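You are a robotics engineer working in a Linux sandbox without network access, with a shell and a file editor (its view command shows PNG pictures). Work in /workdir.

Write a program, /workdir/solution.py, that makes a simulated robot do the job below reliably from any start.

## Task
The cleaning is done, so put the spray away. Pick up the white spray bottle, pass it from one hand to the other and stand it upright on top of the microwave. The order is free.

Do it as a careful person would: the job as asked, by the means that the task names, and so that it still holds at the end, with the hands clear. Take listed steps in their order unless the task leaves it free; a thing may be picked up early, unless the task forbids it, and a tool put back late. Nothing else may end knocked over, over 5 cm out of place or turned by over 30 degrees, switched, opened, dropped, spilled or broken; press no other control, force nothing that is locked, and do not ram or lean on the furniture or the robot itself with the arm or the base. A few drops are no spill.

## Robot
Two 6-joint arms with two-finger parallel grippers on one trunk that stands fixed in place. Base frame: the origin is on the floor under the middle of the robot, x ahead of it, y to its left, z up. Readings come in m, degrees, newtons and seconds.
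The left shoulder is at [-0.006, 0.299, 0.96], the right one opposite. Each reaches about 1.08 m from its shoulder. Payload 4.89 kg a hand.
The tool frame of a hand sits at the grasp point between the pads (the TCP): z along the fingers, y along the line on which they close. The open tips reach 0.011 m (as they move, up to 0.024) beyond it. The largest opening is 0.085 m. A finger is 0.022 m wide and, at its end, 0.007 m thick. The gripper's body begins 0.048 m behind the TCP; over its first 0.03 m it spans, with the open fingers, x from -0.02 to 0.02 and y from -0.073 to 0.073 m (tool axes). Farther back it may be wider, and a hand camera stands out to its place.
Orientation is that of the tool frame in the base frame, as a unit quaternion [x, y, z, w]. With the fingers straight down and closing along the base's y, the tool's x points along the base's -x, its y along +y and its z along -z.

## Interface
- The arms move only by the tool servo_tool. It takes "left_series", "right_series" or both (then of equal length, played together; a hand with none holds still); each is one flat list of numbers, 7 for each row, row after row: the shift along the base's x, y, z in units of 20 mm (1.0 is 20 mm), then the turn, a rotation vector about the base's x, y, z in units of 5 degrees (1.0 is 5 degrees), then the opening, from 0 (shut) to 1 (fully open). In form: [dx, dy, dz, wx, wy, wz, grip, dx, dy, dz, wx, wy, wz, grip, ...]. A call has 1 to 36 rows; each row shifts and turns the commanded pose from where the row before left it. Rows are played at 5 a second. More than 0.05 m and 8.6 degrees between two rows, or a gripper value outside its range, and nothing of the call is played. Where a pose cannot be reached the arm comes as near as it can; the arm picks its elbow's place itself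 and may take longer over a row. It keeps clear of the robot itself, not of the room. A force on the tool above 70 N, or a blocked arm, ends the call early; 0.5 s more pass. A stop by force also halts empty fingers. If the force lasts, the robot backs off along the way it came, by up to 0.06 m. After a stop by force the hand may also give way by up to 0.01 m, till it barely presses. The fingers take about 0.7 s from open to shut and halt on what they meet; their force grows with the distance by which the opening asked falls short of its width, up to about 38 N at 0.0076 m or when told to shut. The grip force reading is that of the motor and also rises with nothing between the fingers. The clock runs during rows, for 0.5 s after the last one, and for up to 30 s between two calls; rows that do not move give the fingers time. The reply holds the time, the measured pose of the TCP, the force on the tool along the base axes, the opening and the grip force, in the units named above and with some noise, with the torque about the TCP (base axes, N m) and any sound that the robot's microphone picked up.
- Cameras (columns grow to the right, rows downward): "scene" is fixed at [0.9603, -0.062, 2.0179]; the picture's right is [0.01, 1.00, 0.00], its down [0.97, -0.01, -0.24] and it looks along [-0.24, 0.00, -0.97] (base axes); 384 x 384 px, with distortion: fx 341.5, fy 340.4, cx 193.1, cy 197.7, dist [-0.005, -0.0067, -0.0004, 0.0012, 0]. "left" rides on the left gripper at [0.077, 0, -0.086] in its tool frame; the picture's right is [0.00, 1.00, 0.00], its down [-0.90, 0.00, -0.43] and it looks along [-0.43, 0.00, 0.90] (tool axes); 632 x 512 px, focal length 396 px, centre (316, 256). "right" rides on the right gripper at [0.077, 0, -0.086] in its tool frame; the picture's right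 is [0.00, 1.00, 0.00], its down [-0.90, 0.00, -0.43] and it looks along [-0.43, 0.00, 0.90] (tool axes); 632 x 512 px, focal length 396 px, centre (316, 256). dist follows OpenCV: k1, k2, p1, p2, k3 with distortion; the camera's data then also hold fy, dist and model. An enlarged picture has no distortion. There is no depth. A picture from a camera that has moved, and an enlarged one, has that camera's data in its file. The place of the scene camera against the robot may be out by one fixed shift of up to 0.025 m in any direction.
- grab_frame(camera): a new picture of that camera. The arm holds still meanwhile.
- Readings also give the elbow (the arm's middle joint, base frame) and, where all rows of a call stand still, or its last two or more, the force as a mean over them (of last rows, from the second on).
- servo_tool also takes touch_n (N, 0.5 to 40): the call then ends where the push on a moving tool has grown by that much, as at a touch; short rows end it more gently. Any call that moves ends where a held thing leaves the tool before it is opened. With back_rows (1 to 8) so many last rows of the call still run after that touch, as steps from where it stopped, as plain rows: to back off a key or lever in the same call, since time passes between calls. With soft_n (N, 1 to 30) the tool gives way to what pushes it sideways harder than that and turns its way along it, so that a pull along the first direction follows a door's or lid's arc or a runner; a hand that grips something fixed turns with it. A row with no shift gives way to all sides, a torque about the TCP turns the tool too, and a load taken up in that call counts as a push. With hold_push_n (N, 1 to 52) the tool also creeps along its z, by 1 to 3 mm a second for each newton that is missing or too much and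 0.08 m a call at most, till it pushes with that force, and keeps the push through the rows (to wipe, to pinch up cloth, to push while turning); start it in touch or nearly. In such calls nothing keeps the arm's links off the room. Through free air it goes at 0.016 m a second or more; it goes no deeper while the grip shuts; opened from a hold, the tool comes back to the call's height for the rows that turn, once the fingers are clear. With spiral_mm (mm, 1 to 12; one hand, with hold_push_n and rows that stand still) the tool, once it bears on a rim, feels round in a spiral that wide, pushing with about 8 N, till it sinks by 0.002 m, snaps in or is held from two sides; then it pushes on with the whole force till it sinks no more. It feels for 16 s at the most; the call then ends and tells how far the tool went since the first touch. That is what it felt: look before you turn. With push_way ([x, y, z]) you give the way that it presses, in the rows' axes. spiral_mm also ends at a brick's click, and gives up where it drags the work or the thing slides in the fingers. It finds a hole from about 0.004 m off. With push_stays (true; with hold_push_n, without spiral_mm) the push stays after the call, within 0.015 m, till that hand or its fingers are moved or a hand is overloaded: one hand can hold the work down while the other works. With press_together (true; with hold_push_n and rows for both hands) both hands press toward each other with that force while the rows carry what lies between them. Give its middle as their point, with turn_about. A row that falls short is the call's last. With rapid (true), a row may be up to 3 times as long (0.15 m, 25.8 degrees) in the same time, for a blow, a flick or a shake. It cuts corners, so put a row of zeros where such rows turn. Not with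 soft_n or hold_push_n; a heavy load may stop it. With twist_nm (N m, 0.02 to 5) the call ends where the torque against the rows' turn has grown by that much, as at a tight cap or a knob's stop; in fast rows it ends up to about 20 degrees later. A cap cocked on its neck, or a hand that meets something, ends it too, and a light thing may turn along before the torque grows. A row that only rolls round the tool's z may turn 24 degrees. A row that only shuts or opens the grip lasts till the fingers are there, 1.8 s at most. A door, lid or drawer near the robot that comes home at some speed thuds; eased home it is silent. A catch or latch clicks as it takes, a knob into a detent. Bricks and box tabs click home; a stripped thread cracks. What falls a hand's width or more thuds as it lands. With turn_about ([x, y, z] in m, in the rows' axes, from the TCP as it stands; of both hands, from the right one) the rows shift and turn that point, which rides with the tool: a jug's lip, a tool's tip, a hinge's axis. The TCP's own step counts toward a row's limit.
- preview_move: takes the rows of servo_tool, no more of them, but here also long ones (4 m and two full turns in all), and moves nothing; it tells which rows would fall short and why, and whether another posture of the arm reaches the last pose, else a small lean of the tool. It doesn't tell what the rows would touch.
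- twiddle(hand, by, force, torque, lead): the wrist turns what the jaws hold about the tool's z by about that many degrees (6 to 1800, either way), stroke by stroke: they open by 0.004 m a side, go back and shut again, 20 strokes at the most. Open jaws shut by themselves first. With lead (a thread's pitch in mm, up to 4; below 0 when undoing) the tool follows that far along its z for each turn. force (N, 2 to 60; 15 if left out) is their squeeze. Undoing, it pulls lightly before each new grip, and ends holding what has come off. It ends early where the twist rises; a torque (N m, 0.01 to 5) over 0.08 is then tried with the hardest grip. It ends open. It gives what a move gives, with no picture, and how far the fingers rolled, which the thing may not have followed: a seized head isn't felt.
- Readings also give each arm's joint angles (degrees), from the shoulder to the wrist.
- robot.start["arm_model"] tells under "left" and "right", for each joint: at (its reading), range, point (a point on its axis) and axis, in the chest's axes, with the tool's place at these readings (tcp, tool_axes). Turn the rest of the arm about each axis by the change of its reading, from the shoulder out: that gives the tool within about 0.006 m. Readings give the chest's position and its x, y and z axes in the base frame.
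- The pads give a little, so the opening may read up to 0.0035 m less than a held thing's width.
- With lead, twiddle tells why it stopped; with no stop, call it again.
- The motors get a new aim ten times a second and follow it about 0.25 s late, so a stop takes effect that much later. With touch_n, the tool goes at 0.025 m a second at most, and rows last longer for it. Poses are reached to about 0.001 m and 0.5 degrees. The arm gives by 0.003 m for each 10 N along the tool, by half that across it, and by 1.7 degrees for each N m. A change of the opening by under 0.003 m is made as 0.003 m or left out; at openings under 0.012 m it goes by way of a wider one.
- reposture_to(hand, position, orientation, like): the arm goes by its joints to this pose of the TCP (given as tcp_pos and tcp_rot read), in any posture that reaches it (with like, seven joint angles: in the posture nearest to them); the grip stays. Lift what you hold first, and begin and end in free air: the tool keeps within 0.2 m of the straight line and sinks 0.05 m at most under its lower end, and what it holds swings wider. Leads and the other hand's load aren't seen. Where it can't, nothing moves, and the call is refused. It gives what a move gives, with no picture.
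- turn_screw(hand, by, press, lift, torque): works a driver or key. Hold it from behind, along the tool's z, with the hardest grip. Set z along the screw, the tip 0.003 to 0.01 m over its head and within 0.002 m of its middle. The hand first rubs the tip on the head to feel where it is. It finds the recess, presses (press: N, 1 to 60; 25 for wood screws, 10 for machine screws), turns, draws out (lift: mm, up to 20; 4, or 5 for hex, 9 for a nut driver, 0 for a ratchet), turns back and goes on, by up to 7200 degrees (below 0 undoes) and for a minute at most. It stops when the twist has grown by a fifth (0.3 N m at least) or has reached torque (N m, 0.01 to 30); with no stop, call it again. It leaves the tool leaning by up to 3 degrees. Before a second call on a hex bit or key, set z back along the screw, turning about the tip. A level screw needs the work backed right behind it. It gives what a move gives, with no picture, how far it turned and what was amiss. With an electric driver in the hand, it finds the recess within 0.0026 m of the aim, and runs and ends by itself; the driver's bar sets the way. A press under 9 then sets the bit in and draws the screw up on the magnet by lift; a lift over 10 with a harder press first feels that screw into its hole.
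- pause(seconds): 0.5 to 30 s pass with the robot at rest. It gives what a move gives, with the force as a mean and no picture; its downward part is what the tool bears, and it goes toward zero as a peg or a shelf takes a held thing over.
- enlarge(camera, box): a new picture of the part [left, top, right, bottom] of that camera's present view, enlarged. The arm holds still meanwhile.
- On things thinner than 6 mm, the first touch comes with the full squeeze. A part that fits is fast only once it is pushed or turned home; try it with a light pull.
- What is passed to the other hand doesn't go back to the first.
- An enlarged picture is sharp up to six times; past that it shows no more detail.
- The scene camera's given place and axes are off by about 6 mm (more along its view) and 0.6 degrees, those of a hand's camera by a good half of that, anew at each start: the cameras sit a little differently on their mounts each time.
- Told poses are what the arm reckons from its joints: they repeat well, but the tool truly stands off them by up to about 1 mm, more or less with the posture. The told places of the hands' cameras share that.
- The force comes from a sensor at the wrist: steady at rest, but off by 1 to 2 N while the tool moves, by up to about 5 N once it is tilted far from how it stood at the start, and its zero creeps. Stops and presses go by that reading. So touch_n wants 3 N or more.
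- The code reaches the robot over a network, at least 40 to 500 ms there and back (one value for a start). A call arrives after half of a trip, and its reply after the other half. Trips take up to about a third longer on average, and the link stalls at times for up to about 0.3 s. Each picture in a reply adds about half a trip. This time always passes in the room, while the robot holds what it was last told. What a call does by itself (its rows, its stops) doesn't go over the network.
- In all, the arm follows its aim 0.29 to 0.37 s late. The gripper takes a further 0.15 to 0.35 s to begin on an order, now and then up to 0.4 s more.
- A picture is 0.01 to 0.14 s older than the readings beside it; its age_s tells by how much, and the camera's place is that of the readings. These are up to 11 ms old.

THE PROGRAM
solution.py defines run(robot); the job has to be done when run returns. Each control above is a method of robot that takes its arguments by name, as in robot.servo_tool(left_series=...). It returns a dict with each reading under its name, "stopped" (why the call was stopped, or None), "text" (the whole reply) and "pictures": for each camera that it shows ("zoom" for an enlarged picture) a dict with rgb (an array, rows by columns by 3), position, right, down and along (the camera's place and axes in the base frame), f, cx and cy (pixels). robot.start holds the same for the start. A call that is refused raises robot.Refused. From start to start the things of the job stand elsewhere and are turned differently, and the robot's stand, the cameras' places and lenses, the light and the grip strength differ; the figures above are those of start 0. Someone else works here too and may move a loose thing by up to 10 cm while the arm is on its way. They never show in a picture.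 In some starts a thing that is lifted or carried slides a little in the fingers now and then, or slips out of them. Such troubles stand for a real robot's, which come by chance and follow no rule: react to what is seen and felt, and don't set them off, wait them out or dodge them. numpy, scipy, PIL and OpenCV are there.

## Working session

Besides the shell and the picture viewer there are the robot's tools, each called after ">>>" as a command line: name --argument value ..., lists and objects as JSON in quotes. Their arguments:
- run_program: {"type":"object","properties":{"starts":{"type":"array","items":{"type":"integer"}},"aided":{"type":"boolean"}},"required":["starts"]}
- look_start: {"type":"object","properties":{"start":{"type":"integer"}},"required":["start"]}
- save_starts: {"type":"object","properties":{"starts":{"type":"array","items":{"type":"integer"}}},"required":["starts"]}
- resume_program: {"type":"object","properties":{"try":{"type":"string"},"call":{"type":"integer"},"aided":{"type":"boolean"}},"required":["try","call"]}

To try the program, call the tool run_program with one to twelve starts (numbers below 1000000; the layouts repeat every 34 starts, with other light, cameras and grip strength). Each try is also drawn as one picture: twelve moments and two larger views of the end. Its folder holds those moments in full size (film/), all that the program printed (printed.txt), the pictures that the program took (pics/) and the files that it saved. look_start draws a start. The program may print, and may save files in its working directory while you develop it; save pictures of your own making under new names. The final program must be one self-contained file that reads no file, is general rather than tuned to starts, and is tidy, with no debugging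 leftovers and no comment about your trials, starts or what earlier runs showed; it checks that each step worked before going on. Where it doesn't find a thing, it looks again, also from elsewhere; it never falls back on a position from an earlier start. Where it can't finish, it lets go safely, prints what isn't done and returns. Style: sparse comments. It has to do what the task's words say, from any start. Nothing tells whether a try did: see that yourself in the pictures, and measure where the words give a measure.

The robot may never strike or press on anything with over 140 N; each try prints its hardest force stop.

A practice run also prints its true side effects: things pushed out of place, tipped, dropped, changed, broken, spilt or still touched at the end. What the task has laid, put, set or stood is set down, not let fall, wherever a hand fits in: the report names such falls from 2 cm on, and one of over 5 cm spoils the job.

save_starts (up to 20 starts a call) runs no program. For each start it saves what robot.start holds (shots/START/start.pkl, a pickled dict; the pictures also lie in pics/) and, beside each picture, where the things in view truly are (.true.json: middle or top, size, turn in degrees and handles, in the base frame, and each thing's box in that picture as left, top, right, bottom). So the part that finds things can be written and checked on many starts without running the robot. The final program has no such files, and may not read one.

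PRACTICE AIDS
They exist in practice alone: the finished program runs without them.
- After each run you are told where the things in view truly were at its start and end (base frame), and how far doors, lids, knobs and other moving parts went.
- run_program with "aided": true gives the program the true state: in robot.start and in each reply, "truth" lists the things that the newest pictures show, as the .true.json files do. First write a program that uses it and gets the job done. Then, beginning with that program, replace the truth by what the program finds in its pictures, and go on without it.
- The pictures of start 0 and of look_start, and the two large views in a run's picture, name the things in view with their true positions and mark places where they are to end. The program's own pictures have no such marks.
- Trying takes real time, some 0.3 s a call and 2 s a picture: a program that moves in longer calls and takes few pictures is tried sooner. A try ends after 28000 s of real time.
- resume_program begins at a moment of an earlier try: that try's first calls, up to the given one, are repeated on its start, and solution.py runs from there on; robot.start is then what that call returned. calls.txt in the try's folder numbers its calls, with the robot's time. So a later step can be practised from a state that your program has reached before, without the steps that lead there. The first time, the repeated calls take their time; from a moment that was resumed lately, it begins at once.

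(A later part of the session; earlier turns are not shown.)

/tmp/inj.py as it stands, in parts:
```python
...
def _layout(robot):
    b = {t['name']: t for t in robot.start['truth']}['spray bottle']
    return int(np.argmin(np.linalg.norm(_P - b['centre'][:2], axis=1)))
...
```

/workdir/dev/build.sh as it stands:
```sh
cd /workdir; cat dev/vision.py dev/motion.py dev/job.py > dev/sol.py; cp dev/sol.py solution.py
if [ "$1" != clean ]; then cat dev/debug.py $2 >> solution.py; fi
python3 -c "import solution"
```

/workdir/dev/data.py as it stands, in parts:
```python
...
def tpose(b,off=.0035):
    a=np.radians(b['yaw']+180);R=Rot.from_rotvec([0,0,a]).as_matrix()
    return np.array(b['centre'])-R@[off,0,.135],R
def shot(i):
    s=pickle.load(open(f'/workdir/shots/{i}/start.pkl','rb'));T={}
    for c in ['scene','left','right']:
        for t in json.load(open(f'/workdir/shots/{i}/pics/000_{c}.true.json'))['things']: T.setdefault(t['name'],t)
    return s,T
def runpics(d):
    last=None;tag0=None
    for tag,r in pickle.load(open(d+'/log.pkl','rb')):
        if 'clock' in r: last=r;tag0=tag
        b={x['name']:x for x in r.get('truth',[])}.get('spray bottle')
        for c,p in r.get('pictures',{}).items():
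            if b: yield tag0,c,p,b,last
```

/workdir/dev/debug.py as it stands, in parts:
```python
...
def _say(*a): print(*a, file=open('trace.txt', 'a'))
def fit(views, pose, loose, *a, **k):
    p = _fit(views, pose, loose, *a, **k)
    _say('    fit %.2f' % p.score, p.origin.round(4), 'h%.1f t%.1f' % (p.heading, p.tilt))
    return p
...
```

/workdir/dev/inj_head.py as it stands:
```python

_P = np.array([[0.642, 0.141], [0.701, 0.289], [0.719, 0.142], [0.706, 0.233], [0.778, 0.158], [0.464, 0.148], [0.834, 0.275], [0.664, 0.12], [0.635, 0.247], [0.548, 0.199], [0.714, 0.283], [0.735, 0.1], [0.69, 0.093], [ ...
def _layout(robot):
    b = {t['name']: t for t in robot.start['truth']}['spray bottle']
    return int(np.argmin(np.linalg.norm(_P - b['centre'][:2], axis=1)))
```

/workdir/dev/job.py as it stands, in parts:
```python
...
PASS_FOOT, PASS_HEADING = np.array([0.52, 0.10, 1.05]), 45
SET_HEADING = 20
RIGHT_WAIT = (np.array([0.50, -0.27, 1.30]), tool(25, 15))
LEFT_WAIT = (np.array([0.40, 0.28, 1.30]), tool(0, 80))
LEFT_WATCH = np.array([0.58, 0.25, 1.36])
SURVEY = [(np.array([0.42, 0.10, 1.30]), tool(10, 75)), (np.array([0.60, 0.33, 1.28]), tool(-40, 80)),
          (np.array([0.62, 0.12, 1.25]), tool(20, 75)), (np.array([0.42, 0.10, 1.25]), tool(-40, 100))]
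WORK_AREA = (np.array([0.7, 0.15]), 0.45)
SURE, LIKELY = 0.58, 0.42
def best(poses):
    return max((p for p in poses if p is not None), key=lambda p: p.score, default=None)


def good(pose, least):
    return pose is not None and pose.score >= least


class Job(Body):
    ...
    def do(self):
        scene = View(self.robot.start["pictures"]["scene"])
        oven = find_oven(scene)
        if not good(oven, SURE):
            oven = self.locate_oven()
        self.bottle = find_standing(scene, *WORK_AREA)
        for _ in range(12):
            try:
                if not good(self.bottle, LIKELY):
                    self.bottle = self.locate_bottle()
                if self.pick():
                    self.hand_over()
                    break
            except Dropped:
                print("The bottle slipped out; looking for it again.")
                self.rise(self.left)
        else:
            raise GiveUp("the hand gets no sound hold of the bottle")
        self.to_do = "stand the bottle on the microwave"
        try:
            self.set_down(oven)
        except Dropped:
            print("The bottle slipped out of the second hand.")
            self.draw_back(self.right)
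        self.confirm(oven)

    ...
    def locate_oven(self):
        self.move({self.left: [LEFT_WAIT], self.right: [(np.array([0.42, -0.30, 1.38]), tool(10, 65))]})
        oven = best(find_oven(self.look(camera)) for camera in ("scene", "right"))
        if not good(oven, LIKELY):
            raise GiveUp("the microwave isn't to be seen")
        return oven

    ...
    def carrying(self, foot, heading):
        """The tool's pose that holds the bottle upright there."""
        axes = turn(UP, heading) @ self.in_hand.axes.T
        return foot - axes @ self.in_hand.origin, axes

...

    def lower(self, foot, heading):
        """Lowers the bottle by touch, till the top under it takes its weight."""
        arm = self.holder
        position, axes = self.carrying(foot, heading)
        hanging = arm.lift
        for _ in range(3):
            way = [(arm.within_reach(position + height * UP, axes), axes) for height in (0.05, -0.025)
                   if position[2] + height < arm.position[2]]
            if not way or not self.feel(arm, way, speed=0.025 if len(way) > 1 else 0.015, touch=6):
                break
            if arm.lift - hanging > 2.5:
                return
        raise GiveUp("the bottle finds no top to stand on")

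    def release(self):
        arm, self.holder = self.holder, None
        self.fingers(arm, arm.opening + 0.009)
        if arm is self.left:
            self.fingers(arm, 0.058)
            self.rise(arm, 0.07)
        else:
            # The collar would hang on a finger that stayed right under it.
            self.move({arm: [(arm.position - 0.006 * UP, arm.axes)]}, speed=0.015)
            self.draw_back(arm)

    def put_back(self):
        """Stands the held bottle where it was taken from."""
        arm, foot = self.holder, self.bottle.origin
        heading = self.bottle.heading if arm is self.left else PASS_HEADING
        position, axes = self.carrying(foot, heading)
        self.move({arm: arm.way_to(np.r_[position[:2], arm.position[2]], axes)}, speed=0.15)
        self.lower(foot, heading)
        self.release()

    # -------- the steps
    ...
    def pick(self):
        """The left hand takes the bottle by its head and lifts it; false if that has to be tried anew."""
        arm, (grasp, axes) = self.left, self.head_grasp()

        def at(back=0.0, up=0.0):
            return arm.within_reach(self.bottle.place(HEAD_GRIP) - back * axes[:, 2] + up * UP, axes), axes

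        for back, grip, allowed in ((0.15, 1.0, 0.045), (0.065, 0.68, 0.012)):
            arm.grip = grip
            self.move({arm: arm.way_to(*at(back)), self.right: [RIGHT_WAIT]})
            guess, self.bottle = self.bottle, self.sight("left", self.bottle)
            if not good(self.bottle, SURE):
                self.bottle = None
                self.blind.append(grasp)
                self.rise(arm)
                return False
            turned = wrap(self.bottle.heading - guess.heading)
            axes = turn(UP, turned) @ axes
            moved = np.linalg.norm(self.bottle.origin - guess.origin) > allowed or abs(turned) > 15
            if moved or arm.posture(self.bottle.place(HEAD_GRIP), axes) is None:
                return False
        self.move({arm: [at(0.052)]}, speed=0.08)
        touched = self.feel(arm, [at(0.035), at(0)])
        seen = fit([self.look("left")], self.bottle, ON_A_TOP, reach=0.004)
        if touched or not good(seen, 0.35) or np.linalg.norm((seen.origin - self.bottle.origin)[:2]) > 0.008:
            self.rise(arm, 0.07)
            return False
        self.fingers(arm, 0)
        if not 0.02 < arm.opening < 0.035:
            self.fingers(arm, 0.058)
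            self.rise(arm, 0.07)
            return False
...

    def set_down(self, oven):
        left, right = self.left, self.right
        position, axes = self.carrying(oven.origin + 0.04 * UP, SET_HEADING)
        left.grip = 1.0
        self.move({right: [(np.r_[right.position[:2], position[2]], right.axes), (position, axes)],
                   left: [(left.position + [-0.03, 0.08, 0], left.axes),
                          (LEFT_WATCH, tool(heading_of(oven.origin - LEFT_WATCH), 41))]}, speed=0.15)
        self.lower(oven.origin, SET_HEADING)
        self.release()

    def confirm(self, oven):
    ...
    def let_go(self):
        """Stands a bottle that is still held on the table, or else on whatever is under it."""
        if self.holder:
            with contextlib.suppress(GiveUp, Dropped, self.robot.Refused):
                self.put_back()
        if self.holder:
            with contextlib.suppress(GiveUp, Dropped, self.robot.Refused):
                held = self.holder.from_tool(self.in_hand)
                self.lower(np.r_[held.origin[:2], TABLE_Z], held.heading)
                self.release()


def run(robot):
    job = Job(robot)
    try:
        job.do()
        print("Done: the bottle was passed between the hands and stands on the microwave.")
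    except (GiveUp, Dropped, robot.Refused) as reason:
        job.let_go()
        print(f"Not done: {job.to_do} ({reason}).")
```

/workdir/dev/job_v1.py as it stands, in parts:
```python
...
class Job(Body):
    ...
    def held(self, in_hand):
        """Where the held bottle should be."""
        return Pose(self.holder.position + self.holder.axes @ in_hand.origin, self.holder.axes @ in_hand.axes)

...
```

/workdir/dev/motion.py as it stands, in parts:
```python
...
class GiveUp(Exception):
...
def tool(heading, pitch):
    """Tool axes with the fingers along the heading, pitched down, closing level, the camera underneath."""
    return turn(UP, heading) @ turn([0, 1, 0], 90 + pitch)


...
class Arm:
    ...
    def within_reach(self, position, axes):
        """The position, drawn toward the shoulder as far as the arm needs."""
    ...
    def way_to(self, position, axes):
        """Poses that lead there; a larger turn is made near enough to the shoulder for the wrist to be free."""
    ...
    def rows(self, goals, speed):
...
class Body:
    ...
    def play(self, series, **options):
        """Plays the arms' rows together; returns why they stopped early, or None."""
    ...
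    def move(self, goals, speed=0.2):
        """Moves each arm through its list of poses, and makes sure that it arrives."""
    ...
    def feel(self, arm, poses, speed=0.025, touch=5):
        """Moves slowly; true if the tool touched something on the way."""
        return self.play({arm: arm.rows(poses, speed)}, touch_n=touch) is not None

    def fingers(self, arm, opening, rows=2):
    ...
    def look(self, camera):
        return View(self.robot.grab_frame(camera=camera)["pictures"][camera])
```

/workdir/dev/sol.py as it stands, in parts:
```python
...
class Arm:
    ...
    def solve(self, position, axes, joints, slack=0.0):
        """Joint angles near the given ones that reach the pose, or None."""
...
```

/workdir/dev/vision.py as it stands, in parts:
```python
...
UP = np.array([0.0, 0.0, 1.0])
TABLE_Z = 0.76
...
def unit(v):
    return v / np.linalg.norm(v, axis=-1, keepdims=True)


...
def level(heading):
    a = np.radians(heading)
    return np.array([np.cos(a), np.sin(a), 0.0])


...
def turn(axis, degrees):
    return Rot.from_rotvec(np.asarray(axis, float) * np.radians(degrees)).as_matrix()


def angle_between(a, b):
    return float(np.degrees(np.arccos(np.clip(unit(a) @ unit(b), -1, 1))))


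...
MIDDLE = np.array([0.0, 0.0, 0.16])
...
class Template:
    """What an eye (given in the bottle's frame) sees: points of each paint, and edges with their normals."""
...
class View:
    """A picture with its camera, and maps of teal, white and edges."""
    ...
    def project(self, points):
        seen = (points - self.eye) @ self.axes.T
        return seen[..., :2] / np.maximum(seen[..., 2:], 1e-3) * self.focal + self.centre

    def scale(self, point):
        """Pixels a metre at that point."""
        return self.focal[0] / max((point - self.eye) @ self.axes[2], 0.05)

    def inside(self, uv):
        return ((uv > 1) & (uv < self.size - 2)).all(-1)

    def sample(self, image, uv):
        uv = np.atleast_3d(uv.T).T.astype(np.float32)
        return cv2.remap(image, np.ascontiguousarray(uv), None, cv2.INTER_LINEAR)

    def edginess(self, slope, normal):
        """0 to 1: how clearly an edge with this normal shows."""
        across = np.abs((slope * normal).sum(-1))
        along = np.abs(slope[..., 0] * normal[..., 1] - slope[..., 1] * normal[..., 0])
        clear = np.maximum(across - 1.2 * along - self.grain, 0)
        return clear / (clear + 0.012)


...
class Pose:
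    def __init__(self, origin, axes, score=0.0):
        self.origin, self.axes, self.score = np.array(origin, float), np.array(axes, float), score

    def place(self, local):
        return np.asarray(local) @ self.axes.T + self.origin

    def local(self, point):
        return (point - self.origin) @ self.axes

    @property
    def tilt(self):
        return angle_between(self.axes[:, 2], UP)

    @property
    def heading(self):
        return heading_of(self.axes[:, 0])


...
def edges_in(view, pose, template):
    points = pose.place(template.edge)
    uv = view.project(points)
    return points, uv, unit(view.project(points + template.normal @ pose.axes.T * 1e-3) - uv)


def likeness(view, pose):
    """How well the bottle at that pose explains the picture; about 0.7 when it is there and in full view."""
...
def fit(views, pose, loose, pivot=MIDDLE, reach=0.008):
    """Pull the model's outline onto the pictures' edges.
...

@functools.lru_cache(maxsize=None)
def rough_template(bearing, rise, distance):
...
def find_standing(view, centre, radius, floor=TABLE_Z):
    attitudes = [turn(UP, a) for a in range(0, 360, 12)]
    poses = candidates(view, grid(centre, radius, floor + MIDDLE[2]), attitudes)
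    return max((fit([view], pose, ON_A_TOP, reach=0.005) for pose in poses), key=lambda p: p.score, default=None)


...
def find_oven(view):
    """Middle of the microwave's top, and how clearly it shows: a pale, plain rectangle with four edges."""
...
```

```bash
cd /workdir; ls runs | wc -l; ls runs | tail -5; cat > /tmp/low.py <<'E'
import glob,pickle,numpy as np
res={'left':[], 'right':[]}
for d in sorted(glob.glob('/workdir/runs/0*')):
    try: L=pickle.load(open(d+'/log.pkl','rb'))
    except Exception: continue
    prev=None
    for tag,r in L:
        if 'clock' not in r: continue
        if 'lower' in tag and prev is not None:
            h='left' if r['left_opening']<.036 else 'right'
            res[h].append((d[14:],round(r[h+'_contact_force'][2]-prev[h+'_contact_force'][2],1),r[h+'_tcp_pos'][2],(r['stopped'] or '')[:30]))
        prev=r
for h in res:
    print(h,len(res[h]))
    if h=='left':
        for x in res[h]: print(x)
    else:
        v=np.array([x[1] for x in res[h]]); print(np.sort(v))
        for x in res[h]:
            if x[1]<3 : print(x)
E
python3 /tmp/low.py
```

```text
90
014_start2
014_start3
014_start5
014_start8
014_start9
left 14
('011_start44', 2.5, 1.0469, 'stopped in row 25 (left hand):')
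('011_start44', 0.3, 1.0469, 'stopped in row 4 (left hand): ')
('012_start200', 2.9, 1.0414, 'stopped in row 10 (left hand):')
('013_start8', -0.2, 1.0397, 'stopped in row 10 (left hand):')
('013_start8', 2.9, 1.0396, 'stopped in row 4 (left hand): ')
('014_start0', -0.1, 1.1282, '')
('014_start0', 2.3, 1.0215, 'stopped in row 24 (left hand):')
('014_start0', 0.3, 1.0215, 'stopped in row 4 (left hand): ')
('014_start0', -0.3, 1.0217, 'stopped in row 4 (left hand): ')
('014_start0', 0.2, 1.0217, 'stopped in row 4 (left hand): ')
('014_start0', 0.1, 1.0217, 'stopped in row 4 (left hand): ')
('014_start0', 0.1, 1.0218, 'stopped in row 4 (left hand): ')
('014_start8', 2.4, 1.0483, 'stopped in row 8 (left hand): ')
('014_start8', 0.8, 1.0483, 'stopped in row 4 (left hand): ')
right 37
[-1.  -0.6 -0.2  0.   0.2  0.3  0.5  1.3  3.5  3.6  3.7  3.7  3.8  3.8
  3.8  3.8  3.9  4.   4.   4.1  4.2  4.3  4.3  4.3  4.4  4.4  4.5  4.7
  4.7  4.7  4.8  4.8  4.9  4.9  5.   5.4  6. ]
('014_start1', 0.5, 1.1977, '')
('014_start1', 0.0, 1.0259, '')
('014_start1', 0.2, 1.0227, 'stopped in row 8 (right hand):')
('014_start1', -0.6, 1.0236, 'stopped in row 9 (right hand):')
('014_start1', -1.0, 1.0167, 'stopped in row 9 (right hand):')
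('014_start1', 1.3, 1.0192, 'stopped in row 8 (right hand):')
('014_start1', -0.2, 1.0191, 'stopped in row 9 (right hand):')
('014_start1', 0.3, 1.0001, 'stopped in row 10 (right hand)')
```

```bash
cd /workdir; for d in 013_start8 014_start0 011_start44; do echo $d; grep -B6 -A4 lower runs/$d/trace.txt | cut -c1-250 | head -40; done; grep -B8 -A4 lower runs/012_start201/trace.txt | cut -c1-250
```

```text
013_start8
    fit 0.46 [0.6313 0.254  0.8005] h-45.1 t1.3
    fit 0.74 [0.6315 0.2523 0.7941] h-43.9 t0.7
    fit 0.73 [0.6315 0.2523 0.7941] h-44.0 t0.7
    fit 0.74 [0.6315 0.2522 0.7941] h-44.0 t0.8
pick/put_back/move 48.9  ([0.6342, 0.2514, 1.0734], [0.0, -0.2, -7.6], 0.024) ([0.5005, -0.2705, 1.2998], [-1.3, 1.0, 0.8], 0.0852)
    truth [0.631, 0.251, 0.929] 136.0 1
pick/put_back/lower/feel 51.6 stopped in row 10 (left hand): the force on the tool changed by as muc ([0.6339, 0.2523, 1.0397], [0.3, -0.1, -7.8], 0.024) ([0.5005, -0.2705, 1.2998], [-0.7, 0.8, 0.6], 0.0852)
    truth [0.63, 0.252, 0.895] 136.0 1
pick/put_back/lower/feel 53.0 stopped in row 4 (left hand): the force on the tool changed by as much ([0.6339, 0.2523, 1.0396], [-0.2, 0.0, -4.9], 0.024) ([0.5004, -0.2705, 1.2999], [-0.9, 0.7, 0.6], 0.0852)
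    truth [0.63, 0.252, 0.895] 136.0 1
pick/put_back/release/fingers 54.6  ([0.6339, 0.2523, 1.0396], [-0.2, 0.0, 0.2], 0.0336) ([0.5003, -0.2706, 1.2999], [-0.9, 0.8, 0.5], 0.0852)
    truth [0.628, 0.251, 0.895] 136.0 0
pick/put_back/release/fingers 56.4  ([0.6333, 0.2515, 1.0395], [0.3, 0.2, 0.2], 0.0576) ([0.5003, -0.2706, 1.2999], [-1.1, 1.0, 0.6], 0.0852)
--
hand_over/fingers 89.5  ([0.5209, 0.1, 1.3031], [0.3, 0.0, 0.0], 0.0705) ([0.5176, 0.0967, 1.2387], [-1.1, 2.9, -1.5], 0.0303)
    truth [0.521, 0.1, 1.184] -135.0 0
hand_over/rise/move 91.6  ([0.521, 0.0993, 1.3627], [-0.1, 0.1, -0.4], 0.0705) ([0.5176, 0.0967, 1.2386], [-0.8, 3.4, -2.2], 0.0303)
    truth [0.521, 0.1, 1.184] -135.0 0
set_down/move 96.4  ([0.5795, 0.2503, 1.3604], [-0.7, 2.0, 1.1], 0.0852) ([0.8385, -0.2005, 1.2645], [-1.3, 1.5, -7.2], 0.0303)
    truth [0.843, -0.199, 1.209] -159.0 0
set_down/lower/feel 101.0 stopped in row 19 (right hand): the force on the tool changed by as mu ([0.5792, 0.2504, 1.3604], [-0.7, 1.6, 1.3], 0.0852) ([0.8378, -0.2003, 1.22], [-2.0, 1.3, -3.5], 0.0303)
    truth [0.842, -0.198, 1.165] -159.0 0
set_down/release/fingers 102.6  ([0.5791, 0.2503, 1.3604], [-0.8, 2.1, 1.3], 0.0852) ([0.8378, -0.2002, 1.22], [-0.9, 1.3, 0.2], 0.0396)
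    truth [0.842, -0.198, 1.165] -160.0 0
set_down/release/move 104.4  ([0.5791, 0.2503, 1.3604], [-0.6, 2.1, 1.0], 0.0852) ([0.8377, -0.2004, 1.2142], [-1.2, 1.0, 0.8], 0.0396)
014_start0
    fit 0.28 [0.5135 0.0924 1.0275] h44.5 t1.6
    fit 0.29 [0.515  0.0932 1.0271] h44.0 t1.1
hand_over/move 45.0  ([0.5203, 0.1, 1.3035], [0.2, 0.4, -7.9], 0.024) ([0.5002, -0.2701, 1.3009], [-1.3, -1.4, 1.7], 0.0853)
    truth [0.524, 0.105, 1.184] -135.0 0
let_go/put_back/move 48.1  ([0.6411, 0.136, 1.303], [-0.2, -0.1, -7.9], 0.024) ([0.5001, -0.27, 1.3007], [-1.1, -1.6, 2.3], 0.0853)
    truth [0.642, 0.141, 1.181] -97.0 0
let_go/put_back/lower/feel 56.4  ([0.641, 0.1354, 1.1282], [0.2, -0.1, -8.0], 0.024) ([0.5002, -0.2699, 1.3007], [-0.4, -1.1, 1.8], 0.0853)
    truth [0.641, 0.141, 1.006] -97.0 1
let_go/put_back/lower/feel 62.1 stopped in row 24 (left hand): the force on the tool changed by as muc ([0.6415, 0.1353, 1.0215], [0.2, -0.4, -5.7], 0.024) ([0.5001, -0.2699, 1.3007], [-0.6, -1.2, 1.9], 0.0853)
    truth [0.642, 0.141, 0.895] -97.0 0
let_go/put_back/lower/feel 63.8 stopped in row 4 (left hand): the force on the tool changed by as much ([0.6409, 0.1352, 1.0215], [0.5, -0.4, -5.4], 0.024) ([0.5001, -0.2699, 1.3007], [-0.5, -1.7, 1.7], 0.0853)
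    truth [0.642, 0.14, 0.895] -97.0 0
let_go/put_back/lower/feel 65.7 stopped in row 4 (left hand): the force on the tool changed by as much ([0.6413, 0.1355, 1.0217], [0.4, -0.5, -5.7], 0.024) ([0.5002, -0.2699, 1.3007], [-0.3, -2.3, 1.9], 0.0853)
    truth [0.642, 0.141, 0.895] -97.0 0
let_go/lower/feel 67.4 stopped in row 4 (left hand): the force on the tool changed by as much ([0.6415, 0.1352, 1.0217], [0.0, -0.5, -5.5], 0.024) ([0.5, -0.2699, 1.3008], [-0.3, -2.1, 1.9], 0.0853)
    truth [0.642, 0.141, 0.895] -97.0 0
let_go/lower/feel 69.2 stopped in row 4 (left hand): the force on the tool changed by as much ([0.641, 0.1351, 1.0217], [0.4, -0.2, -5.4], 0.024) ([0.5001, -0.2699, 1.3007], [-0.1, -1.9, 1.9], 0.0853)
    truth [0.642, 0.14, 0.895] -97.0 0
let_go/lower/feel 71.0 stopped in row 4 (left hand): the force on the tool changed by as much ([0.6413, 0.1356, 1.0218], [0.2, -0.3, -5.3], 0.024) ([0.5, -0.2699, 1.3007], [-0.3, -1.6, 1.5], 0.0853)
    truth [0.642, 0.141, 0.895] -97.0 0
011_start44
    fit 0.32 [0.7142 0.285  0.9087] h113.2 t3.8
    fit 0.26 [0.712 0.286 0.881] h113.7 t2.4
    fit 0.90 [0.7106 0.2871 0.8606] h113.4 t1.3
    fit 0.90 [0.7105 0.287  0.8605] h113.5 t1.3
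pick/put_back/move 25.2  ([0.7163, 0.284, 1.1523], [-0.1, 0.2, -7.9], 0.0239) ([0.5002, -0.2702, 1.2998], [3.7, 2.9, -2.6], 0.0853)
    truth [0.713, 0.282, 1.001] -67.0 1
pick/put_back/lower/feel 30.7 stopped in row 25 (left hand): the force on the tool changed by as muc ([0.7142, 0.2842, 1.0469], [0.1, -0.2, -5.4], 0.0239) ([0.5002, -0.2702, 1.2998], [3.5, 2.9, -2.4], 0.0853)
    truth [0.712, 0.282, 0.895] -67.0 1
pick/put_back/lower/feel 32.1 stopped in row 4 (left hand): the force on the tool changed by as much ([0.7143, 0.2841, 1.0469], [0.2, -0.1, -5.1], 0.0239) ([0.5001, -0.2702, 1.2998], [3.5, 3.0, -2.3], 0.0853)
    truth [0.712, 0.282, 0.895] -67.0 1
pick/put_back/release/fingers 33.7  ([0.7136, 0.2839, 1.047], [-0.5, -0.2, 0.4], 0.0328) ([0.5, -0.2703, 1.2999], [3.6, 2.9, -2.7], 0.0853)
    truth [0.71, 0.281, 0.895] -67.0 0
pick/put_back/release/fingers 35.5  ([0.7136, 0.2839, 1.047], [0.1, -0.2, 0.3], 0.058) ([0.5, -0.2702, 1.2999], [3.5, 3.1, -2.4], 0.0853)
--
hand_over/fingers 65.6  ([0.5196, 0.0997, 1.3019], [0.1, -0.1, 0.4], 0.0705) ([0.5142, 0.0928, 1.2337], [3.3, 1.9, -4.6], 0.0299)
    truth [0.519, 0.096, 1.176] -135.0 0
hand_over/rise/move 67.6  ([0.5198, 0.0999, 1.3622], [-0.1, -0.1, 0.1], 0.0705) ([0.5142, 0.0927, 1.2337], [3.3, 2.2, -4.7], 0.0299)
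    truth [0.519, 0.096, 1.176] -135.0 0
set_down/move 72.5  ([0.58, 0.2504, 1.3614], [0.6, 0.0, -1.4], 0.0853) ([0.8435, -0.1758, 1.2638], [3.1, 4.4, -11.3], 0.0291)
    truth [0.846, -0.175, 1.203] -157.0 0
set_down/lower/feel 76.5 stopped in row 17 (right hand): the force on the tool changed by as mu ([0.5799, 0.2504, 1.3614], [0.7, -0.4, -1.1], 0.0853) ([0.8435, -0.1756, 1.2259], [4.0, 3.8, -7.3], 0.0291)
    truth [0.846, -0.175, 1.165] -157.0 0
set_down/release/fingers 78.1  ([0.5797, 0.2504, 1.3615], [0.6, -0.3, -1.3], 0.0853) ([0.8435, -0.1758, 1.2262], [3.7, 4.2, -2.8], 0.0385)
    truth [0.847, -0.177, 1.165] -158.0 0
set_down/release/move 79.8  ([0.5797, 0.2504, 1.3615], [0.3, -0.3, -1.1], 0.0853) ([0.8436, -0.1759, 1.22], [3.7, 3.4, -2.7], 0.0385)
    fit 0.71 [0.5206 0.0948 1.0523] h44.2 t0.7
    fit 0.19 [0.5217 0.0935 1.0279] h42.9 t1.1
    fit 0.19 [0.5159 0.0928 1.0272] h44.0 t1.9
hand_over/move 34.6  ([0.5198, 0.0997, 1.3027], [-0.2, -0.1, -8.2], 0.024) ([0.5169, 0.0962, 1.2454], [0.2, 2.0, -1.3], 0.0852)
hand_over/fingers 36.8  ([0.52, 0.0996, 1.3029], [0.2, -0.5, -8.1], 0.024) ([0.517, 0.0965, 1.2455], [-0.8, 2.5, -1.2], 0.0297)
hand_over/fingers 38.7  ([0.5204, 0.0998, 1.3025], [-0.2, -0.1, 0.5], 0.0705) ([0.5172, 0.0966, 1.2443], [0.7, 1.8, -3.5], 0.0297)
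hand_over/rise/move 40.7  ([0.5201, 0.0999, 1.3624], [-0.2, -0.4, -0.2], 0.0705) ([0.5172, 0.0966, 1.2443], [0.5, 1.9, -3.6], 0.0297)
set_down/move 45.5  ([0.5799, 0.2501, 1.3601], [0.1, -2.8, -0.2], 0.0852) ([0.8538, -0.1956, 1.2641], [0.4, 1.6, -9.8], 0.0297)
set_down/lower/feel 49.6 stopped in row 17 (right hand): the force on the tool changed by as mu ([0.5797, 0.2501, 1.36], [0.1, -2.8, -0.8], 0.0852) ([0.8527, -0.1957, 1.2255], [1.3, 1.4, -5.5], 0.0297)
set_down/release/fingers 51.1  ([0.5796, 0.2502, 1.3601], [0.7, -3.0, -0.4], 0.0852) ([0.8527, -0.1957, 1.2254], [0.6, 1.9, -2.1], 0.0393)
set_down/release/move 52.9  ([0.5796, 0.2501, 1.3601], [0.2, -2.9, -0.7], 0.0852) ([0.8529, -0.1957, 1.2197], [0.9, 1.9, -1.7], 0.0393)
set_down/release/draw_back/fingers 55.1  ([0.5796, 0.2502, 1.3601], [0.2, -2.9, -0.6], 0.0852) ([0.8528, -0.1957, 1.2197], [1.0, 1.7, -2.0], 0.0852)
set_down/release/draw_back/move 58.0  ([0.5795, 0.2501, 1.3601], [-0.3, -2.6, -0.6], 0.0852) ([0.665, -0.2639, 1.2194], [0.9, 2.4, -1.8], 0.0852)
```

```bash
cd /workdir; cat > /tmp/txt.py <<'E'
import pickle,sys
L=pickle.load(open('/workdir/runs/'+sys.argv[1]+'/log.pkl','rb'))
for tag,r in L:
    if 'lower' in tag: print(tag, '\n', r['text'][:700], '\n', r['stopped'],'\n')
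E
python3 /tmp/txt.py 013_start8 | head -60; python3 /tmp/txt.py 014_start1 | grep -i stopped | cut -c1-300
```

```text
pick/put_back/lower/feel 
 clock: 51.6
left_tcp_pos: [0.6339, 0.2523, 1.0397]
left_tcp_rot: [0.374, 0.928, -0.002, -0.005]
left_contact_force: [0.3, -0.1, -7.8]
left_wrist_torque: [0.01, -0.01, 0.0]
left_opening: 0.024
left_finger_force: 20.6
left_joint angles: [3.3, 14.0, 0.0, 89.2, 102.6, 89.9, -40.6]
left_elbow: [0.162, 0.4069, 1.3719]
right_tcp_pos: [0.5005, -0.2705, 1.2998]
right_tcp_rot: [-0.171, 0.775, 0.132, 0.594]
right_contact_force: [-0.7, 0.8, 0.6]
right_wrist_torque: [-0.1, -0.01, -0.16]
right_opening: 0.0852
right_finger_force: 0.0
right_joint angles: [-22.5, -33.5, 0.0, 130.1, 165.0, 44.6, -15.7]
right_elbow: [-0.154, -0.3241, 1.3151]
left joints allow a turn about the tool's z of: [130.0, -210.0]
chest 
 stopped in row 10 (left hand): the force on the tool changed by as much as was asked; the commanded pose now lies on the row's line, as far along as the tool got 

pick/put_back/lower/feel 
 clock: 53.0
left_tcp_pos: [0.6339, 0.2523, 1.0396]
left_tcp_rot: [0.374, 0.927, -0.002, -0.004]
left_contact_force: [-0.2, 0.0, -4.9]
left_wrist_torque: [0.0, 0.02, -0.01]
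left_opening: 0.024
left_finger_force: 20.8
left_joint angles: [3.3, 14.0, 0.0, 89.2, 102.7, 89.9, -40.6]
left_elbow: [0.162, 0.4069, 1.3719]
right_tcp_pos: [0.5004, -0.2705, 1.2999]
right_tcp_rot: [-0.171, 0.775, 0.132, 0.594]
right_contact_force: [-0.9, 0.7, 0.6]
right_wrist_torque: [-0.08, -0.02, -0.14]
right_opening: 0.0852
right_finger_force: 0.0
right_joint angles: [-22.5, -33.5, 0.0, 130.1, 165.0, 44.6, -15.7]
right_elbow: [-0.154, -0.3241, 1.3151]
left joints allow a turn about the tool's z of: [130.0, -210.0]
ches 
 stopped in row 4 (left hand): the force on the tool changed by as much as was asked; the commanded pose now lies on the row's line, as far along as the tool got 

set_down/lower/feel 
 clock: 101.0
left_tcp_pos: [0.5792, 0.2504, 1.3604]
left_tcp_rot: [0.454, 0.788, -0.207, 0.359]
left_contact_force: [-0.7, 1.6, 1.3]
left_wrist_torque: [-0.05, 0.01, 0.0]
left_opening: 0.0852
left_finger_force: 0.1
left_joint angles: [-16.7, -8.9, 0.0, 82.0, 88.1, 42.8, -70.0]
left_elbow: [-0.001, 0.3941, 1.38]
right_tcp_pos: [0.8378, -0.2003, 1.22]
right_tcp_rot: [-0.125, 0.695, 0.123, 0.697]
right_contact_force: [-2.0, 1.3, -3.5]
right_wrist_torque: [-0.07, -0.05, -0.27]
right_opening: 0.0303
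right_finger_force: 21.1
 stopped in row 8 (right hand): the arm was blocked (forearm on something outside); the commanded pose is now the measured one 
 stopped in row 9 (right hand): the arm was blocked (forearm on something outside); the commanded pose is now the measured one 
 stopped in row 9 (right hand): the arm was blocked (forearm on something outside); the commanded pose is now the measured one 
 stopped in row 8 (right hand): the arm was blocked (forearm on something outside); the commanded pose is now the measured one 
 stopped in row 9 (right hand): the arm was blocked (forearm on something outside); the commanded pose is now the measured one 
 stopped in row 10 (right hand): the arm was blocked (forearm on something outside); the commanded pose is now the measured one 
```

```bash
cd /workdir; ls runs/014_start1 runs/014_start1/film; grep -v "^    fit" runs/014_start1/trace.txt | tail -32 | cut -c1-260; python3 - <<'E'
import json,glob
f=sorted(glob.glob('/workdir/shots/1/**/*scene*.true.json',recursive=True))[0]
for t in json.load(open(f)): print(t)
E
```

```text
runs/014_start1:
calls.txt
film
film.png
log.pkl
pics
printed.txt
solution.py
trace.txt

runs/014_start1/film:
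00_0s.png
01_9s.png
02_22s.png
03_31s.png
04_37s.png
05_44s.png
06_55s.png
07_63s.png
08_72s.png
09_78s.png
10_90s.png
11_91s.png
hand_over/move 33.6  ([0.5205, 0.1, 1.3033], [-0.1, 0.0, -8.7], 0.0239) ([0.4121, -0.0075, 1.2427], [0.1, -0.4, -1.1], 0.0853)
    truth [0.522, 0.101, 1.184] -135.0 1
hand_over/hang/sight_hanging/look {'camera': 'right'}
    truth [0.522, 0.101, 1.184] -135.0 1
hand_over/move 37.3  ([0.5205, 0.1001, 1.3033], [0.1, -0.1, -8.4], 0.0239) ([0.5191, 0.0974, 1.2417], [-0.4, -1.1, -1.5], 0.0853)
    truth [0.522, 0.101, 1.184] -135.0 1
hand_over/fingers 39.5  ([0.5208, 0.0997, 1.3032], [2.0, -1.5, -7.8], 0.0239) ([0.5192, 0.0979, 1.2417], [-1.9, -0.2, -1.4], 0.03)
    truth [0.522, 0.1, 1.184] -135.0 1
hand_over/fingers 41.4  ([0.5207, 0.0998, 1.3031], [-0.2, 0.0, -0.6], 0.0704) ([0.5195, 0.0978, 1.241], [-0.2, -1.1, -3.1], 0.03)
    truth [0.522, 0.101, 1.183] -135.0 1
hand_over/rise/move 43.5  ([0.5204, 0.1004, 1.3629], [-0.8, 0.1, -0.6], 0.0704) ([0.5196, 0.0977, 1.241], [0.4, -1.1, -3.1], 0.03)
    truth [0.523, 0.101, 1.183] -135.0 1
set_down/move 49.3  ([0.5801, 0.2506, 1.359], [1.3, -0.1, -2.2], 0.0853) ([0.5478, -0.4508, 1.264], [0.2, -0.7, -9.1], 0.03)
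    truth [0.552, -0.449, 1.206] -159.0 1
set_down/lower/feel 55.1  ([0.5798, 0.2504, 1.3592], [1.1, -0.4, -2.3], 0.0853) ([0.5475, -0.451, 1.1977], [0.6, -0.6, -8.6], 0.03)
    truth [0.552, -0.449, 1.14] -160.0 1
let_go/put_back/move 62.9  ([0.5798, 0.2507, 1.3591], [1.5, 0.1, -2.1], 0.0853) ([0.6985, 0.2914, 1.1985], [0.0, -0.5, -9.1], 0.03)
    truth [0.703, 0.295, 1.14] -136.0 1
let_go/put_back/lower/feel 71.9  ([0.5799, 0.2507, 1.3591], [1.1, 0.4, -2.2], 0.0853) ([0.6976, 0.2918, 1.0259], [0.7, -1.0, -9.1], 0.03)
    truth [0.702, 0.295, 0.967] -136.0 1
let_go/put_back/lower/feel 75.0 stopped in row 8 (right hand): the arm was blocked (forearm on somethi ([0.5797, 0.2507, 1.3592], [1.3, 0.3, -1.8], 0.0853) ([0.692, 0.2953, 1.0227], [0.3, -1.1, -8.9], 0.03)
    truth [0.697, 0.299, 0.964] -136.0 1
let_go/put_back/lower/feel 78.3 stopped in row 9 (right hand): the arm was blocked (forearm on somethi ([0.5798, 0.2507, 1.3592], [1.5, 0.2, -2.2], 0.0853) ([0.6914, 0.2953, 1.0236], [-0.2, -0.5, -9.5], 0.03)
    truth [0.697, 0.299, 0.965] -136.0 2
let_go/put_back/lower/feel 81.3 stopped in row 9 (right hand): the arm was blocked (forearm on somethi ([0.5797, 0.2507, 1.3592], [1.3, 0.2, -1.9], 0.0853) ([0.6948, 0.2932, 1.0167], [0.9, -0.8, -10.5], 0.03)
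    truth [0.7, 0.297, 0.958] -136.0 2
let_go/lower/feel 84.4 stopped in row 8 (right hand): the arm was blocked (forearm on somethi ([0.5797, 0.2507, 1.3592], [1.1, 0.5, -2.7], 0.0853) ([0.6919, 0.2995, 1.0192], [0.3, -0.6, -9.2], 0.03)
    truth [0.697, 0.303, 0.961] -136.0 1
let_go/lower/feel 87.8 stopped in row 9 (right hand): the arm was blocked (forearm on somethi ([0.5799, 0.2507, 1.3591], [1.4, 0.1, -2.1], 0.0853) ([0.6916, 0.2991, 1.0191], [0.5, -1.0, -9.4], 0.03)
    truth [0.697, 0.303, 0.961] -136.0 1
let_go/lower/feel 90.5 stopped in row 10 (right hand): the arm was blocked (forearm on someth ([0.5801, 0.2508, 1.3587], [1.2, 1.0, -1.8], 0.0853) ([0.6967, 0.297, 1.0001], [0.6, -1.0, -9.1], 0.03)
    truth [0.702, 0.301, 0.942] -136.0 1
time_s
things
```

View /workdir/runs/014_start1/film/09_78s.png

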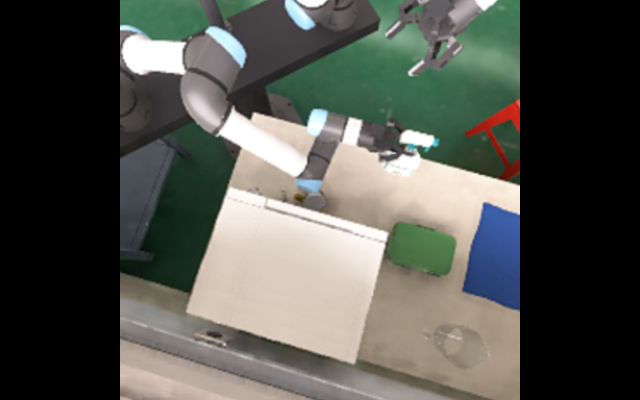

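```bash
cd /workdir/dev; cat data.py; python3 - <<'E'
from data import *
for i in range(0,34,3):
    st,T=shot(i)
    print(i,{k:(v.get('centre') or v.get('top'),v.get('yaw')) for k,v in T.items()})
print(T)
E
```

```text
import pickle,glob,json,numpy as np,sys
sys.path.insert(0,'/workdir/dev')
from scipy.spatial.transform import Rotation as Rot
np.set_printoptions(precision=4,suppress=True,linewidth=180)
def tpose(b,off=.0035):
    a=np.radians(b['yaw']+180);R=Rot.from_rotvec([0,0,a]).as_matrix()
    return np.array(b['centre'])-R@[off,0,.135],R
def shot(i):
    s=pickle.load(open(f'/workdir/shots/{i}/start.pkl','rb'));T={}
    for c in ['scene','left','right']:
        for t in json.load(open(f'/workdir/shots/{i}/pics/000_{c}.true.json'))['things']: T.setdefault(t['name'],t)
    return s,T
def runpics(d):
    last=None;tag0=None
    for tag,r in pickle.load(open(d+'/log.pkl','rb')):
        if 'clock' in r: last=r;tag0=tag
        b={x['name']:x for x in r.get('truth',[])}.get('spray bottle')
        for c,p in r.get('pictures',{}).items():
            if b: yield tag0,c,p,b,last
0 {'spray bottle': ([0.642, 0.141, 0.895], -96.0), 'microwave top': ([0.886, -0.221, 1.03], -135.0), 'microwave power dial': ([0.617, -0.197, 0.954], None), 'spray bottle trigger': ([0.646, 0.178, 0.985], None)}
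3 {'spray bottle': ([0.706, 0.233, 0.895], -32.0), 'microwave top': ([0.886, -0.221, 1.03], -135.0), 'microwave power dial': ([0.617, -0.197, 0.954], None)}
6 {'spray bottle': ([0.834, 0.275, 0.895], -124.0), 'microwave top': ([0.815, -0.221, 1.03], -135.0), 'microwave power dial': ([0.546, -0.197, 0.954], None)}
9 {'spray bottle': ([0.548, 0.199, 0.895], -82.0), 'microwave top': ([0.815, -0.221, 1.03], -135.0), 'spray bottle trigger': ([0.543, 0.235, 0.985], None), 'microwave power dial': ([0.546, -0.197, 0.954], None)}
12 {'spray bottle': ([0.69, 0.093, 0.895], 136.0), 'microwave top': ([0.85, -0.185, 1.03], -135.0), 'spray bottle trigger': ([0.716, 0.067, 0.985], None)}
15 {'spray bottle': ([0.617, 0.001, 0.895], -54.0), 'microwave top': ([0.815, -0.221, 1.03], -135.0), 'spray bottle trigger': ([0.595, 0.031, 0.985], None), 'microwave power dial': ([0.546, -0.197, 0.954], None)}
18 {'spray bottle': ([0.618, 0.022, 0.895], -46.0), 'microwave top': ([0.815, -0.221, 1.03], -135.0), 'spray bottle trigger': ([0.592, 0.048, 0.985], None), 'microwave power dial': ([0.546, -0.197, 0.954], None)}
21 {'spray bottle': ([0.665, 0.297, 0.895], 160.0), 'microwave top': ([0.85, -0.186, 1.03], -135.0)}
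24 {'spray bottle': ([0.718, 0.166, 0.895], 140.0), 'microwave top': ([0.886, -0.15, 1.03], -135.0), 'microwave power dial': ([0.617, -0.126, 0.954], None)}
27 {'spray bottle': ([0.685, 0.261, 0.895], -167.0), 'microwave top': ([0.85, -0.185, 1.03], -135.0), 'microwave power dial': ([0.581, -0.162, 0.954], None)}
30 {'spray bottle': ([0.72, 0.281, 0.895], -62.0), 'microwave top': ([0.85, -0.186, 1.03], -135.0), 'microwave power dial': ([0.581, -0.162, 0.954], None)}
33 {'spray bottle': ([0.733, 0.15, 0.895], -60.0), 'microwave top': ([0.815, -0.221, 1.03], -135.0)}
{'spray bottle': {'name': 'spray bottle', 'centre': [0.733, 0.15, 0.895], 'size': [0.111, 0.058, 0.27], 'yaw': -60.0, 'tilt': 0, 'foot_top_z': [0.76, 1.03], 'box': [238, 228, 286, 250]}, 'microwave top': {'name': 'microwave top', 'top': [0.815, -0.221, 1.03], 'size': [0.44, 0.305], 'yaw': -135.0}}
```

```bash
cd /workdir/dev; cp job.py job_v2.py; cp motion.py motion_v2.py; cp vision.py vision_v2.py; python3 - <<'E'
import re
def sub(f,a,b):
    s=open(f).read(); assert s.count(a)==1,(f,a,s.count(a)); open(f,'w').write(s.replace(a,b))
sub('motion.py','''        return self.play({arm: arm.rows(poses, speed)}, touch_n=touch) is not None
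''','''        stopped = self.play({arm: arm.rows(poses, speed)}, touch_n=touch)
        if stopped and "blocked" in stopped:
            raise GiveUp(f"a move was stopped: {stopped}")
        return stopped is not None
''')
sub('job.py','''LEFT_WATCH = np.array([0.58, 0.25, 1.36])
''','''LEFT_WATCH = np.array([0.58, 0.25, 1.36])
WAIT_FOOT = np.array([0.52, -0.25, 1.08])
OVEN_LOOK = (np.array([0.58, 0.12, 1.42]), tool(-45, 70))
''')
sub('job.py','''        try:
            self.set_down(oven)
        except Dropped:
''','''        try:
            if not self.set_down(oven):
                oven = self.locate_oven()
                if not self.set_down(oven):
                    raise GiveUp("the bottle finds no top to stand on")
        except Dropped:
''')
sub('job.py','''        self.move({self.left: [LEFT_WAIT], self.right: [(np.array([0.42, -0.30, 1.38]), tool(10, 65))]})
        oven = best(find_oven(self.look(camera)) for camera in ("scene", "right"))
''','''        aside = self.carrying(WAIT_FOOT, SET_HEADING) if self.holder else RIGHT_WAIT
        self.move({self.left: self.left.way_to(*OVEN_LOOK), self.right: [aside]}, speed=0.15)
        oven = best(find_oven(self.look(camera)) for camera in ("scene", "left"))
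''')
s=open('job.py').read()
a=s.index('    def lower(self'); b=s.index('    def release(self')
s=s[:a]+'''    def stand(self, foot, heading):
        """Lowers the bottle by touch and lets go once a top bears it; false, and still held, if there is none."""
        arm = self.holder
        position, axes = self.carrying(foot, heading)
        start, hanging, touched_at = (arm.position, arm.axes), arm.lift, np.inf
        for _ in range(4):
            way = [(arm.within_reach(position + height * UP, axes), axes) for height in (0.05, -0.025)
                   if position[2] + height < arm.position[2]]
            if not way or not self.feel(arm, way, speed=0.025 if len(way) > 1 else 0.015, touch=6):
                break
            if arm.lift - hanging > 2.5 or touched_at - arm.position[2] < 0.002:
                self.release()
                return True
            touched_at = arm.position[2]
        self.move({arm: [start]}, speed=0.1)
        return False

'''+s[b:]
open('job.py','w').write(s)
sub('job.py','''        heading = self.bottle.heading if arm is self.left else PASS_HEADING
''','''        heading = self.bottle.heading if arm is self.left else 0
''')
sub('job.py','''        self.lower(foot, heading)
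        self.release()
''','''        if not self.stand(foot, heading):
            raise GiveUp("the bottle finds no top to stand on")
''')
sub('job.py','''        self.lower(oven.origin, SET_HEADING)
        self.release()
''','''        return self.stand(oven.origin, SET_HEADING)
''')
sub('job.py','''                self.lower(np.r_[held.origin[:2], TABLE_Z], held.heading)
                self.release()
''','''                self.stand(np.r_[held.origin[:2], TABLE_Z], held.heading)
''')
sub('job.py','''        for back, grip, allowed in ((0.15, 1.0, 0.045), (0.065, 0.68, 0.012)):''','''        for back, grip, least, allowed in ((0.15, 1.0, SURE, 0.045), (0.065, 0.68, LIKELY, 0.012)):''')
sub('job.py','''            if not good(self.bottle, SURE):
                self.bottle = None''','''            if not good(self.bottle, least):
                self.bottle = None''')
sub('job.py','''    def set_down(self, oven):
        left''','''    def set_down(self, oven):
        """The right hand carries the bottle over the microwave and stands it there, while the left one watches."""
        left''')
E
grep -n "tilt\|angle_between\|views" vision.py job.py motion.py
```

```text
vision.py:38:def angle_between(a, b):
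vision.py:219:    def tilt(self):
vision.py:220:        return angle_between(self.axes[:, 2], UP)
vision.py:258:def fit(views, pose, loose, pivot=MIDDLE, reach=0.008):
vision.py:268:        for view in views:
vision.py:289:    pose.score = float(np.mean([likeness(view, pose) for view in views]))
```

```bash
cd /workdir/dev; python3 - <<'E'
def sub(f,a,b,n=1):
    s=open(f).read(); assert s.count(a)==n,(f,a,s.count(a)); open(f,'w').write(s.replace(a,b))
sub('vision.py','''def angle_between(a, b):
    return float(np.degrees(np.arccos(np.clip(unit(a) @ unit(b), -1, 1))))


''','')
sub('vision.py','''    @property
    def tilt(self):
        return angle_between(self.axes[:, 2], UP)

''','')
s=open('vision.py').read()
a=s.index('def fit(views'); b=s.index('@functools.lru_cache')
s=s[:a]+'''def fit(view, pose, loose, pivot=MIDDLE, reach=0.008):
    """Pulls the model's outline onto the picture's edges.

    loose: how far the pivot may shift along the bottle's axes (m) and the bottle turn about them (degrees).
    """
    loose, ways = np.r_[loose[:3], np.radians(loose[3:])], pose.axes.T
    total = np.zeros(6)
    for width in np.geomspace(reach, 0.0008, 5):
        centre = pose.place(pivot)
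        points, uv, normal = edges_in(view, pose, Template(pose.local(view.eye)))
        sigma = max(width * view.scale(pose.place(MIDDLE)), 0.8)
        offsets = np.linspace(-3, 3, int(np.clip(8 * sigma, 13, 81)))
        across = uv[:, None] + normal[:, None] * sigma * offsets[:, None]
        edge = view.edginess(view.sample(view.slope, across), normal[:, None]) ** 2 * view.inside(uv)[:, None]
        moves = list(ways) + [np.cross(way, points - centre) for way in ways]
        rates = np.stack([((view.project(points + 1e-4 * m) - uv) * normal).sum(1) for m in moves], 1)
        rates *= 1e4 * loose / sigma
        step = np.zeros(6)
        for _ in range(12):
            weight = edge * np.exp(-0.5 * (offsets - (rates @ step)[:, None]) ** 2)
            aim = weight @ offsets / (weight.sum(1) + 1e-9)
            trusted = rates.T * weight.max(1) / (weight.max(1) + 0.15) * 100 / len(rates)
            step = np.linalg.solve(np.eye(6) + trusted @ rates, trusted @ aim - total)
        total += step
        shift, spin = (step * loose)[:3] @ ways, Rot.from_rotvec((step * loose)[3:] @ ways).as_matrix()
        pose = Pose(centre + shift + spin @ (pose.origin - centre), spin @ pose.axes)
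    pose.score = likeness(view, pose)
    return pose


'''+s[b:]
open('vision.py','w').write(s)
sub('vision.py','fit([view], ','fit(view, ')
sub('job.py','fit([view], ','fit(view, ',2)
sub('job.py','fit([self.look("left")], ','fit(self.look("left"), ')
sub('job.py','''        print(f"Not done: {job.to_do} ({reason}).")''','''        print(f"Not done: {job.to_do} ({reason}).")
        if job.holder:
            print("The bottle is still held: there was no safe place to stand it.")''')
sub('debug.py',"'h%.1f t%.1f' % (p.heading, p.tilt)","'h%.1f' % p.heading")
E
sh build.sh clean; cd /workdir/dev; cat > /tmp/eq.py <<'E'
import sys; sys.path.insert(0,'/workdir/dev')
from data import *
import vision as A, vision_v2 as B
worst=0
for d in ['/workdir/runs/011_start44','/workdir/runs/011_start45']:
    for tag,c,p,b,last in runpics(d):
        o,R=tpose(b)
        va,vb=A.View(p),B.View(p)
        for loose in (A.ON_A_TOP,A.IN_HAND):
            x=A.fit(va,A.Pose(o+[.003,.002,0],R),loose); y=B.fit([vb],B.Pose(o+[.003,.002,0],R),loose)
            worst=max(worst,abs(x.origin-y.origin).max(),abs(x.score-y.score))
print(worst)
E
python3 /tmp/eq.py; time python3 dry.py 3
```

```text
0 of 102Traceback (most recent call last):
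  File "/tmp/eq.py", line 6, in <module>
    for tag,c,p,b,last in runpics(d):
                          ~~~~~~~^^^
  File "/workdir/dev/data.py", line 15, in runpics
    for tag,r in pickle.load(open(d+'/log.pkl','rb')):
                             ~~~~^^^^^^^^^^^^^^^^^^^
FileNotFoundError: [Errno 2] No such file or directory: '/workdir/runs/011_start45/log.pkl'

real	0m16.929s
user	0m16.637s
sys	0m0.132s
```

```bash
cd /workdir/dev; ls -d ../runs/011*; sed -i "s#\['/workdir/runs/011_start44','/workdir/runs/011_start45'\]#sorted(glob.glob('/workdir/runs/011*'))[:3]#" /tmp/eq.py; python3 /tmp/eq.py
cat > inj3.py <<'E'
_grasp, _run2, _hang, _oven = Job.head_grasp, run, Job.sight_hanging, find_oven
def run(robot):
    global find_oven
    k = _layout(robot)
    lean = {11: (-30, 0)}.get(k)
    n = [0]
    def grasp(self):
        if lean: return lean, turn(level(self.bottle.heading + 90), lean[0]) @ tool(self.bottle.heading + lean[1], 90)
        return _grasp(self)
    def hang(self, camera, guess):
        p = _hang(self, camera, guess)
        if k in (0, 14) and camera == 'right': p.score = 0
        return p
    def oven(view):
        p = _oven(view); n[0] += 1
        _say('oven', p.score, p.origin)
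        if k in (1, 15, 9) or (k == 3 and n[0] == 1): p.origin[:2] = 0.55, -0.45
        if k in (4, 6) and n[0] <= 2: p.score = 0
        return p
    Job.head_grasp, Job.sight_hanging, find_oven = grasp, hang, oven
    _run2(robot)
E
cat inj_head.py inj3.py > /tmp/inj.py; sh build.sh debug /tmp/inj.py
```

```text
../runs/011_start12
../runs/011_start22
../runs/011_start44
../runs/011_start47
../runs/011_start50
../runs/011_start51
2.751132655021138e-13
```

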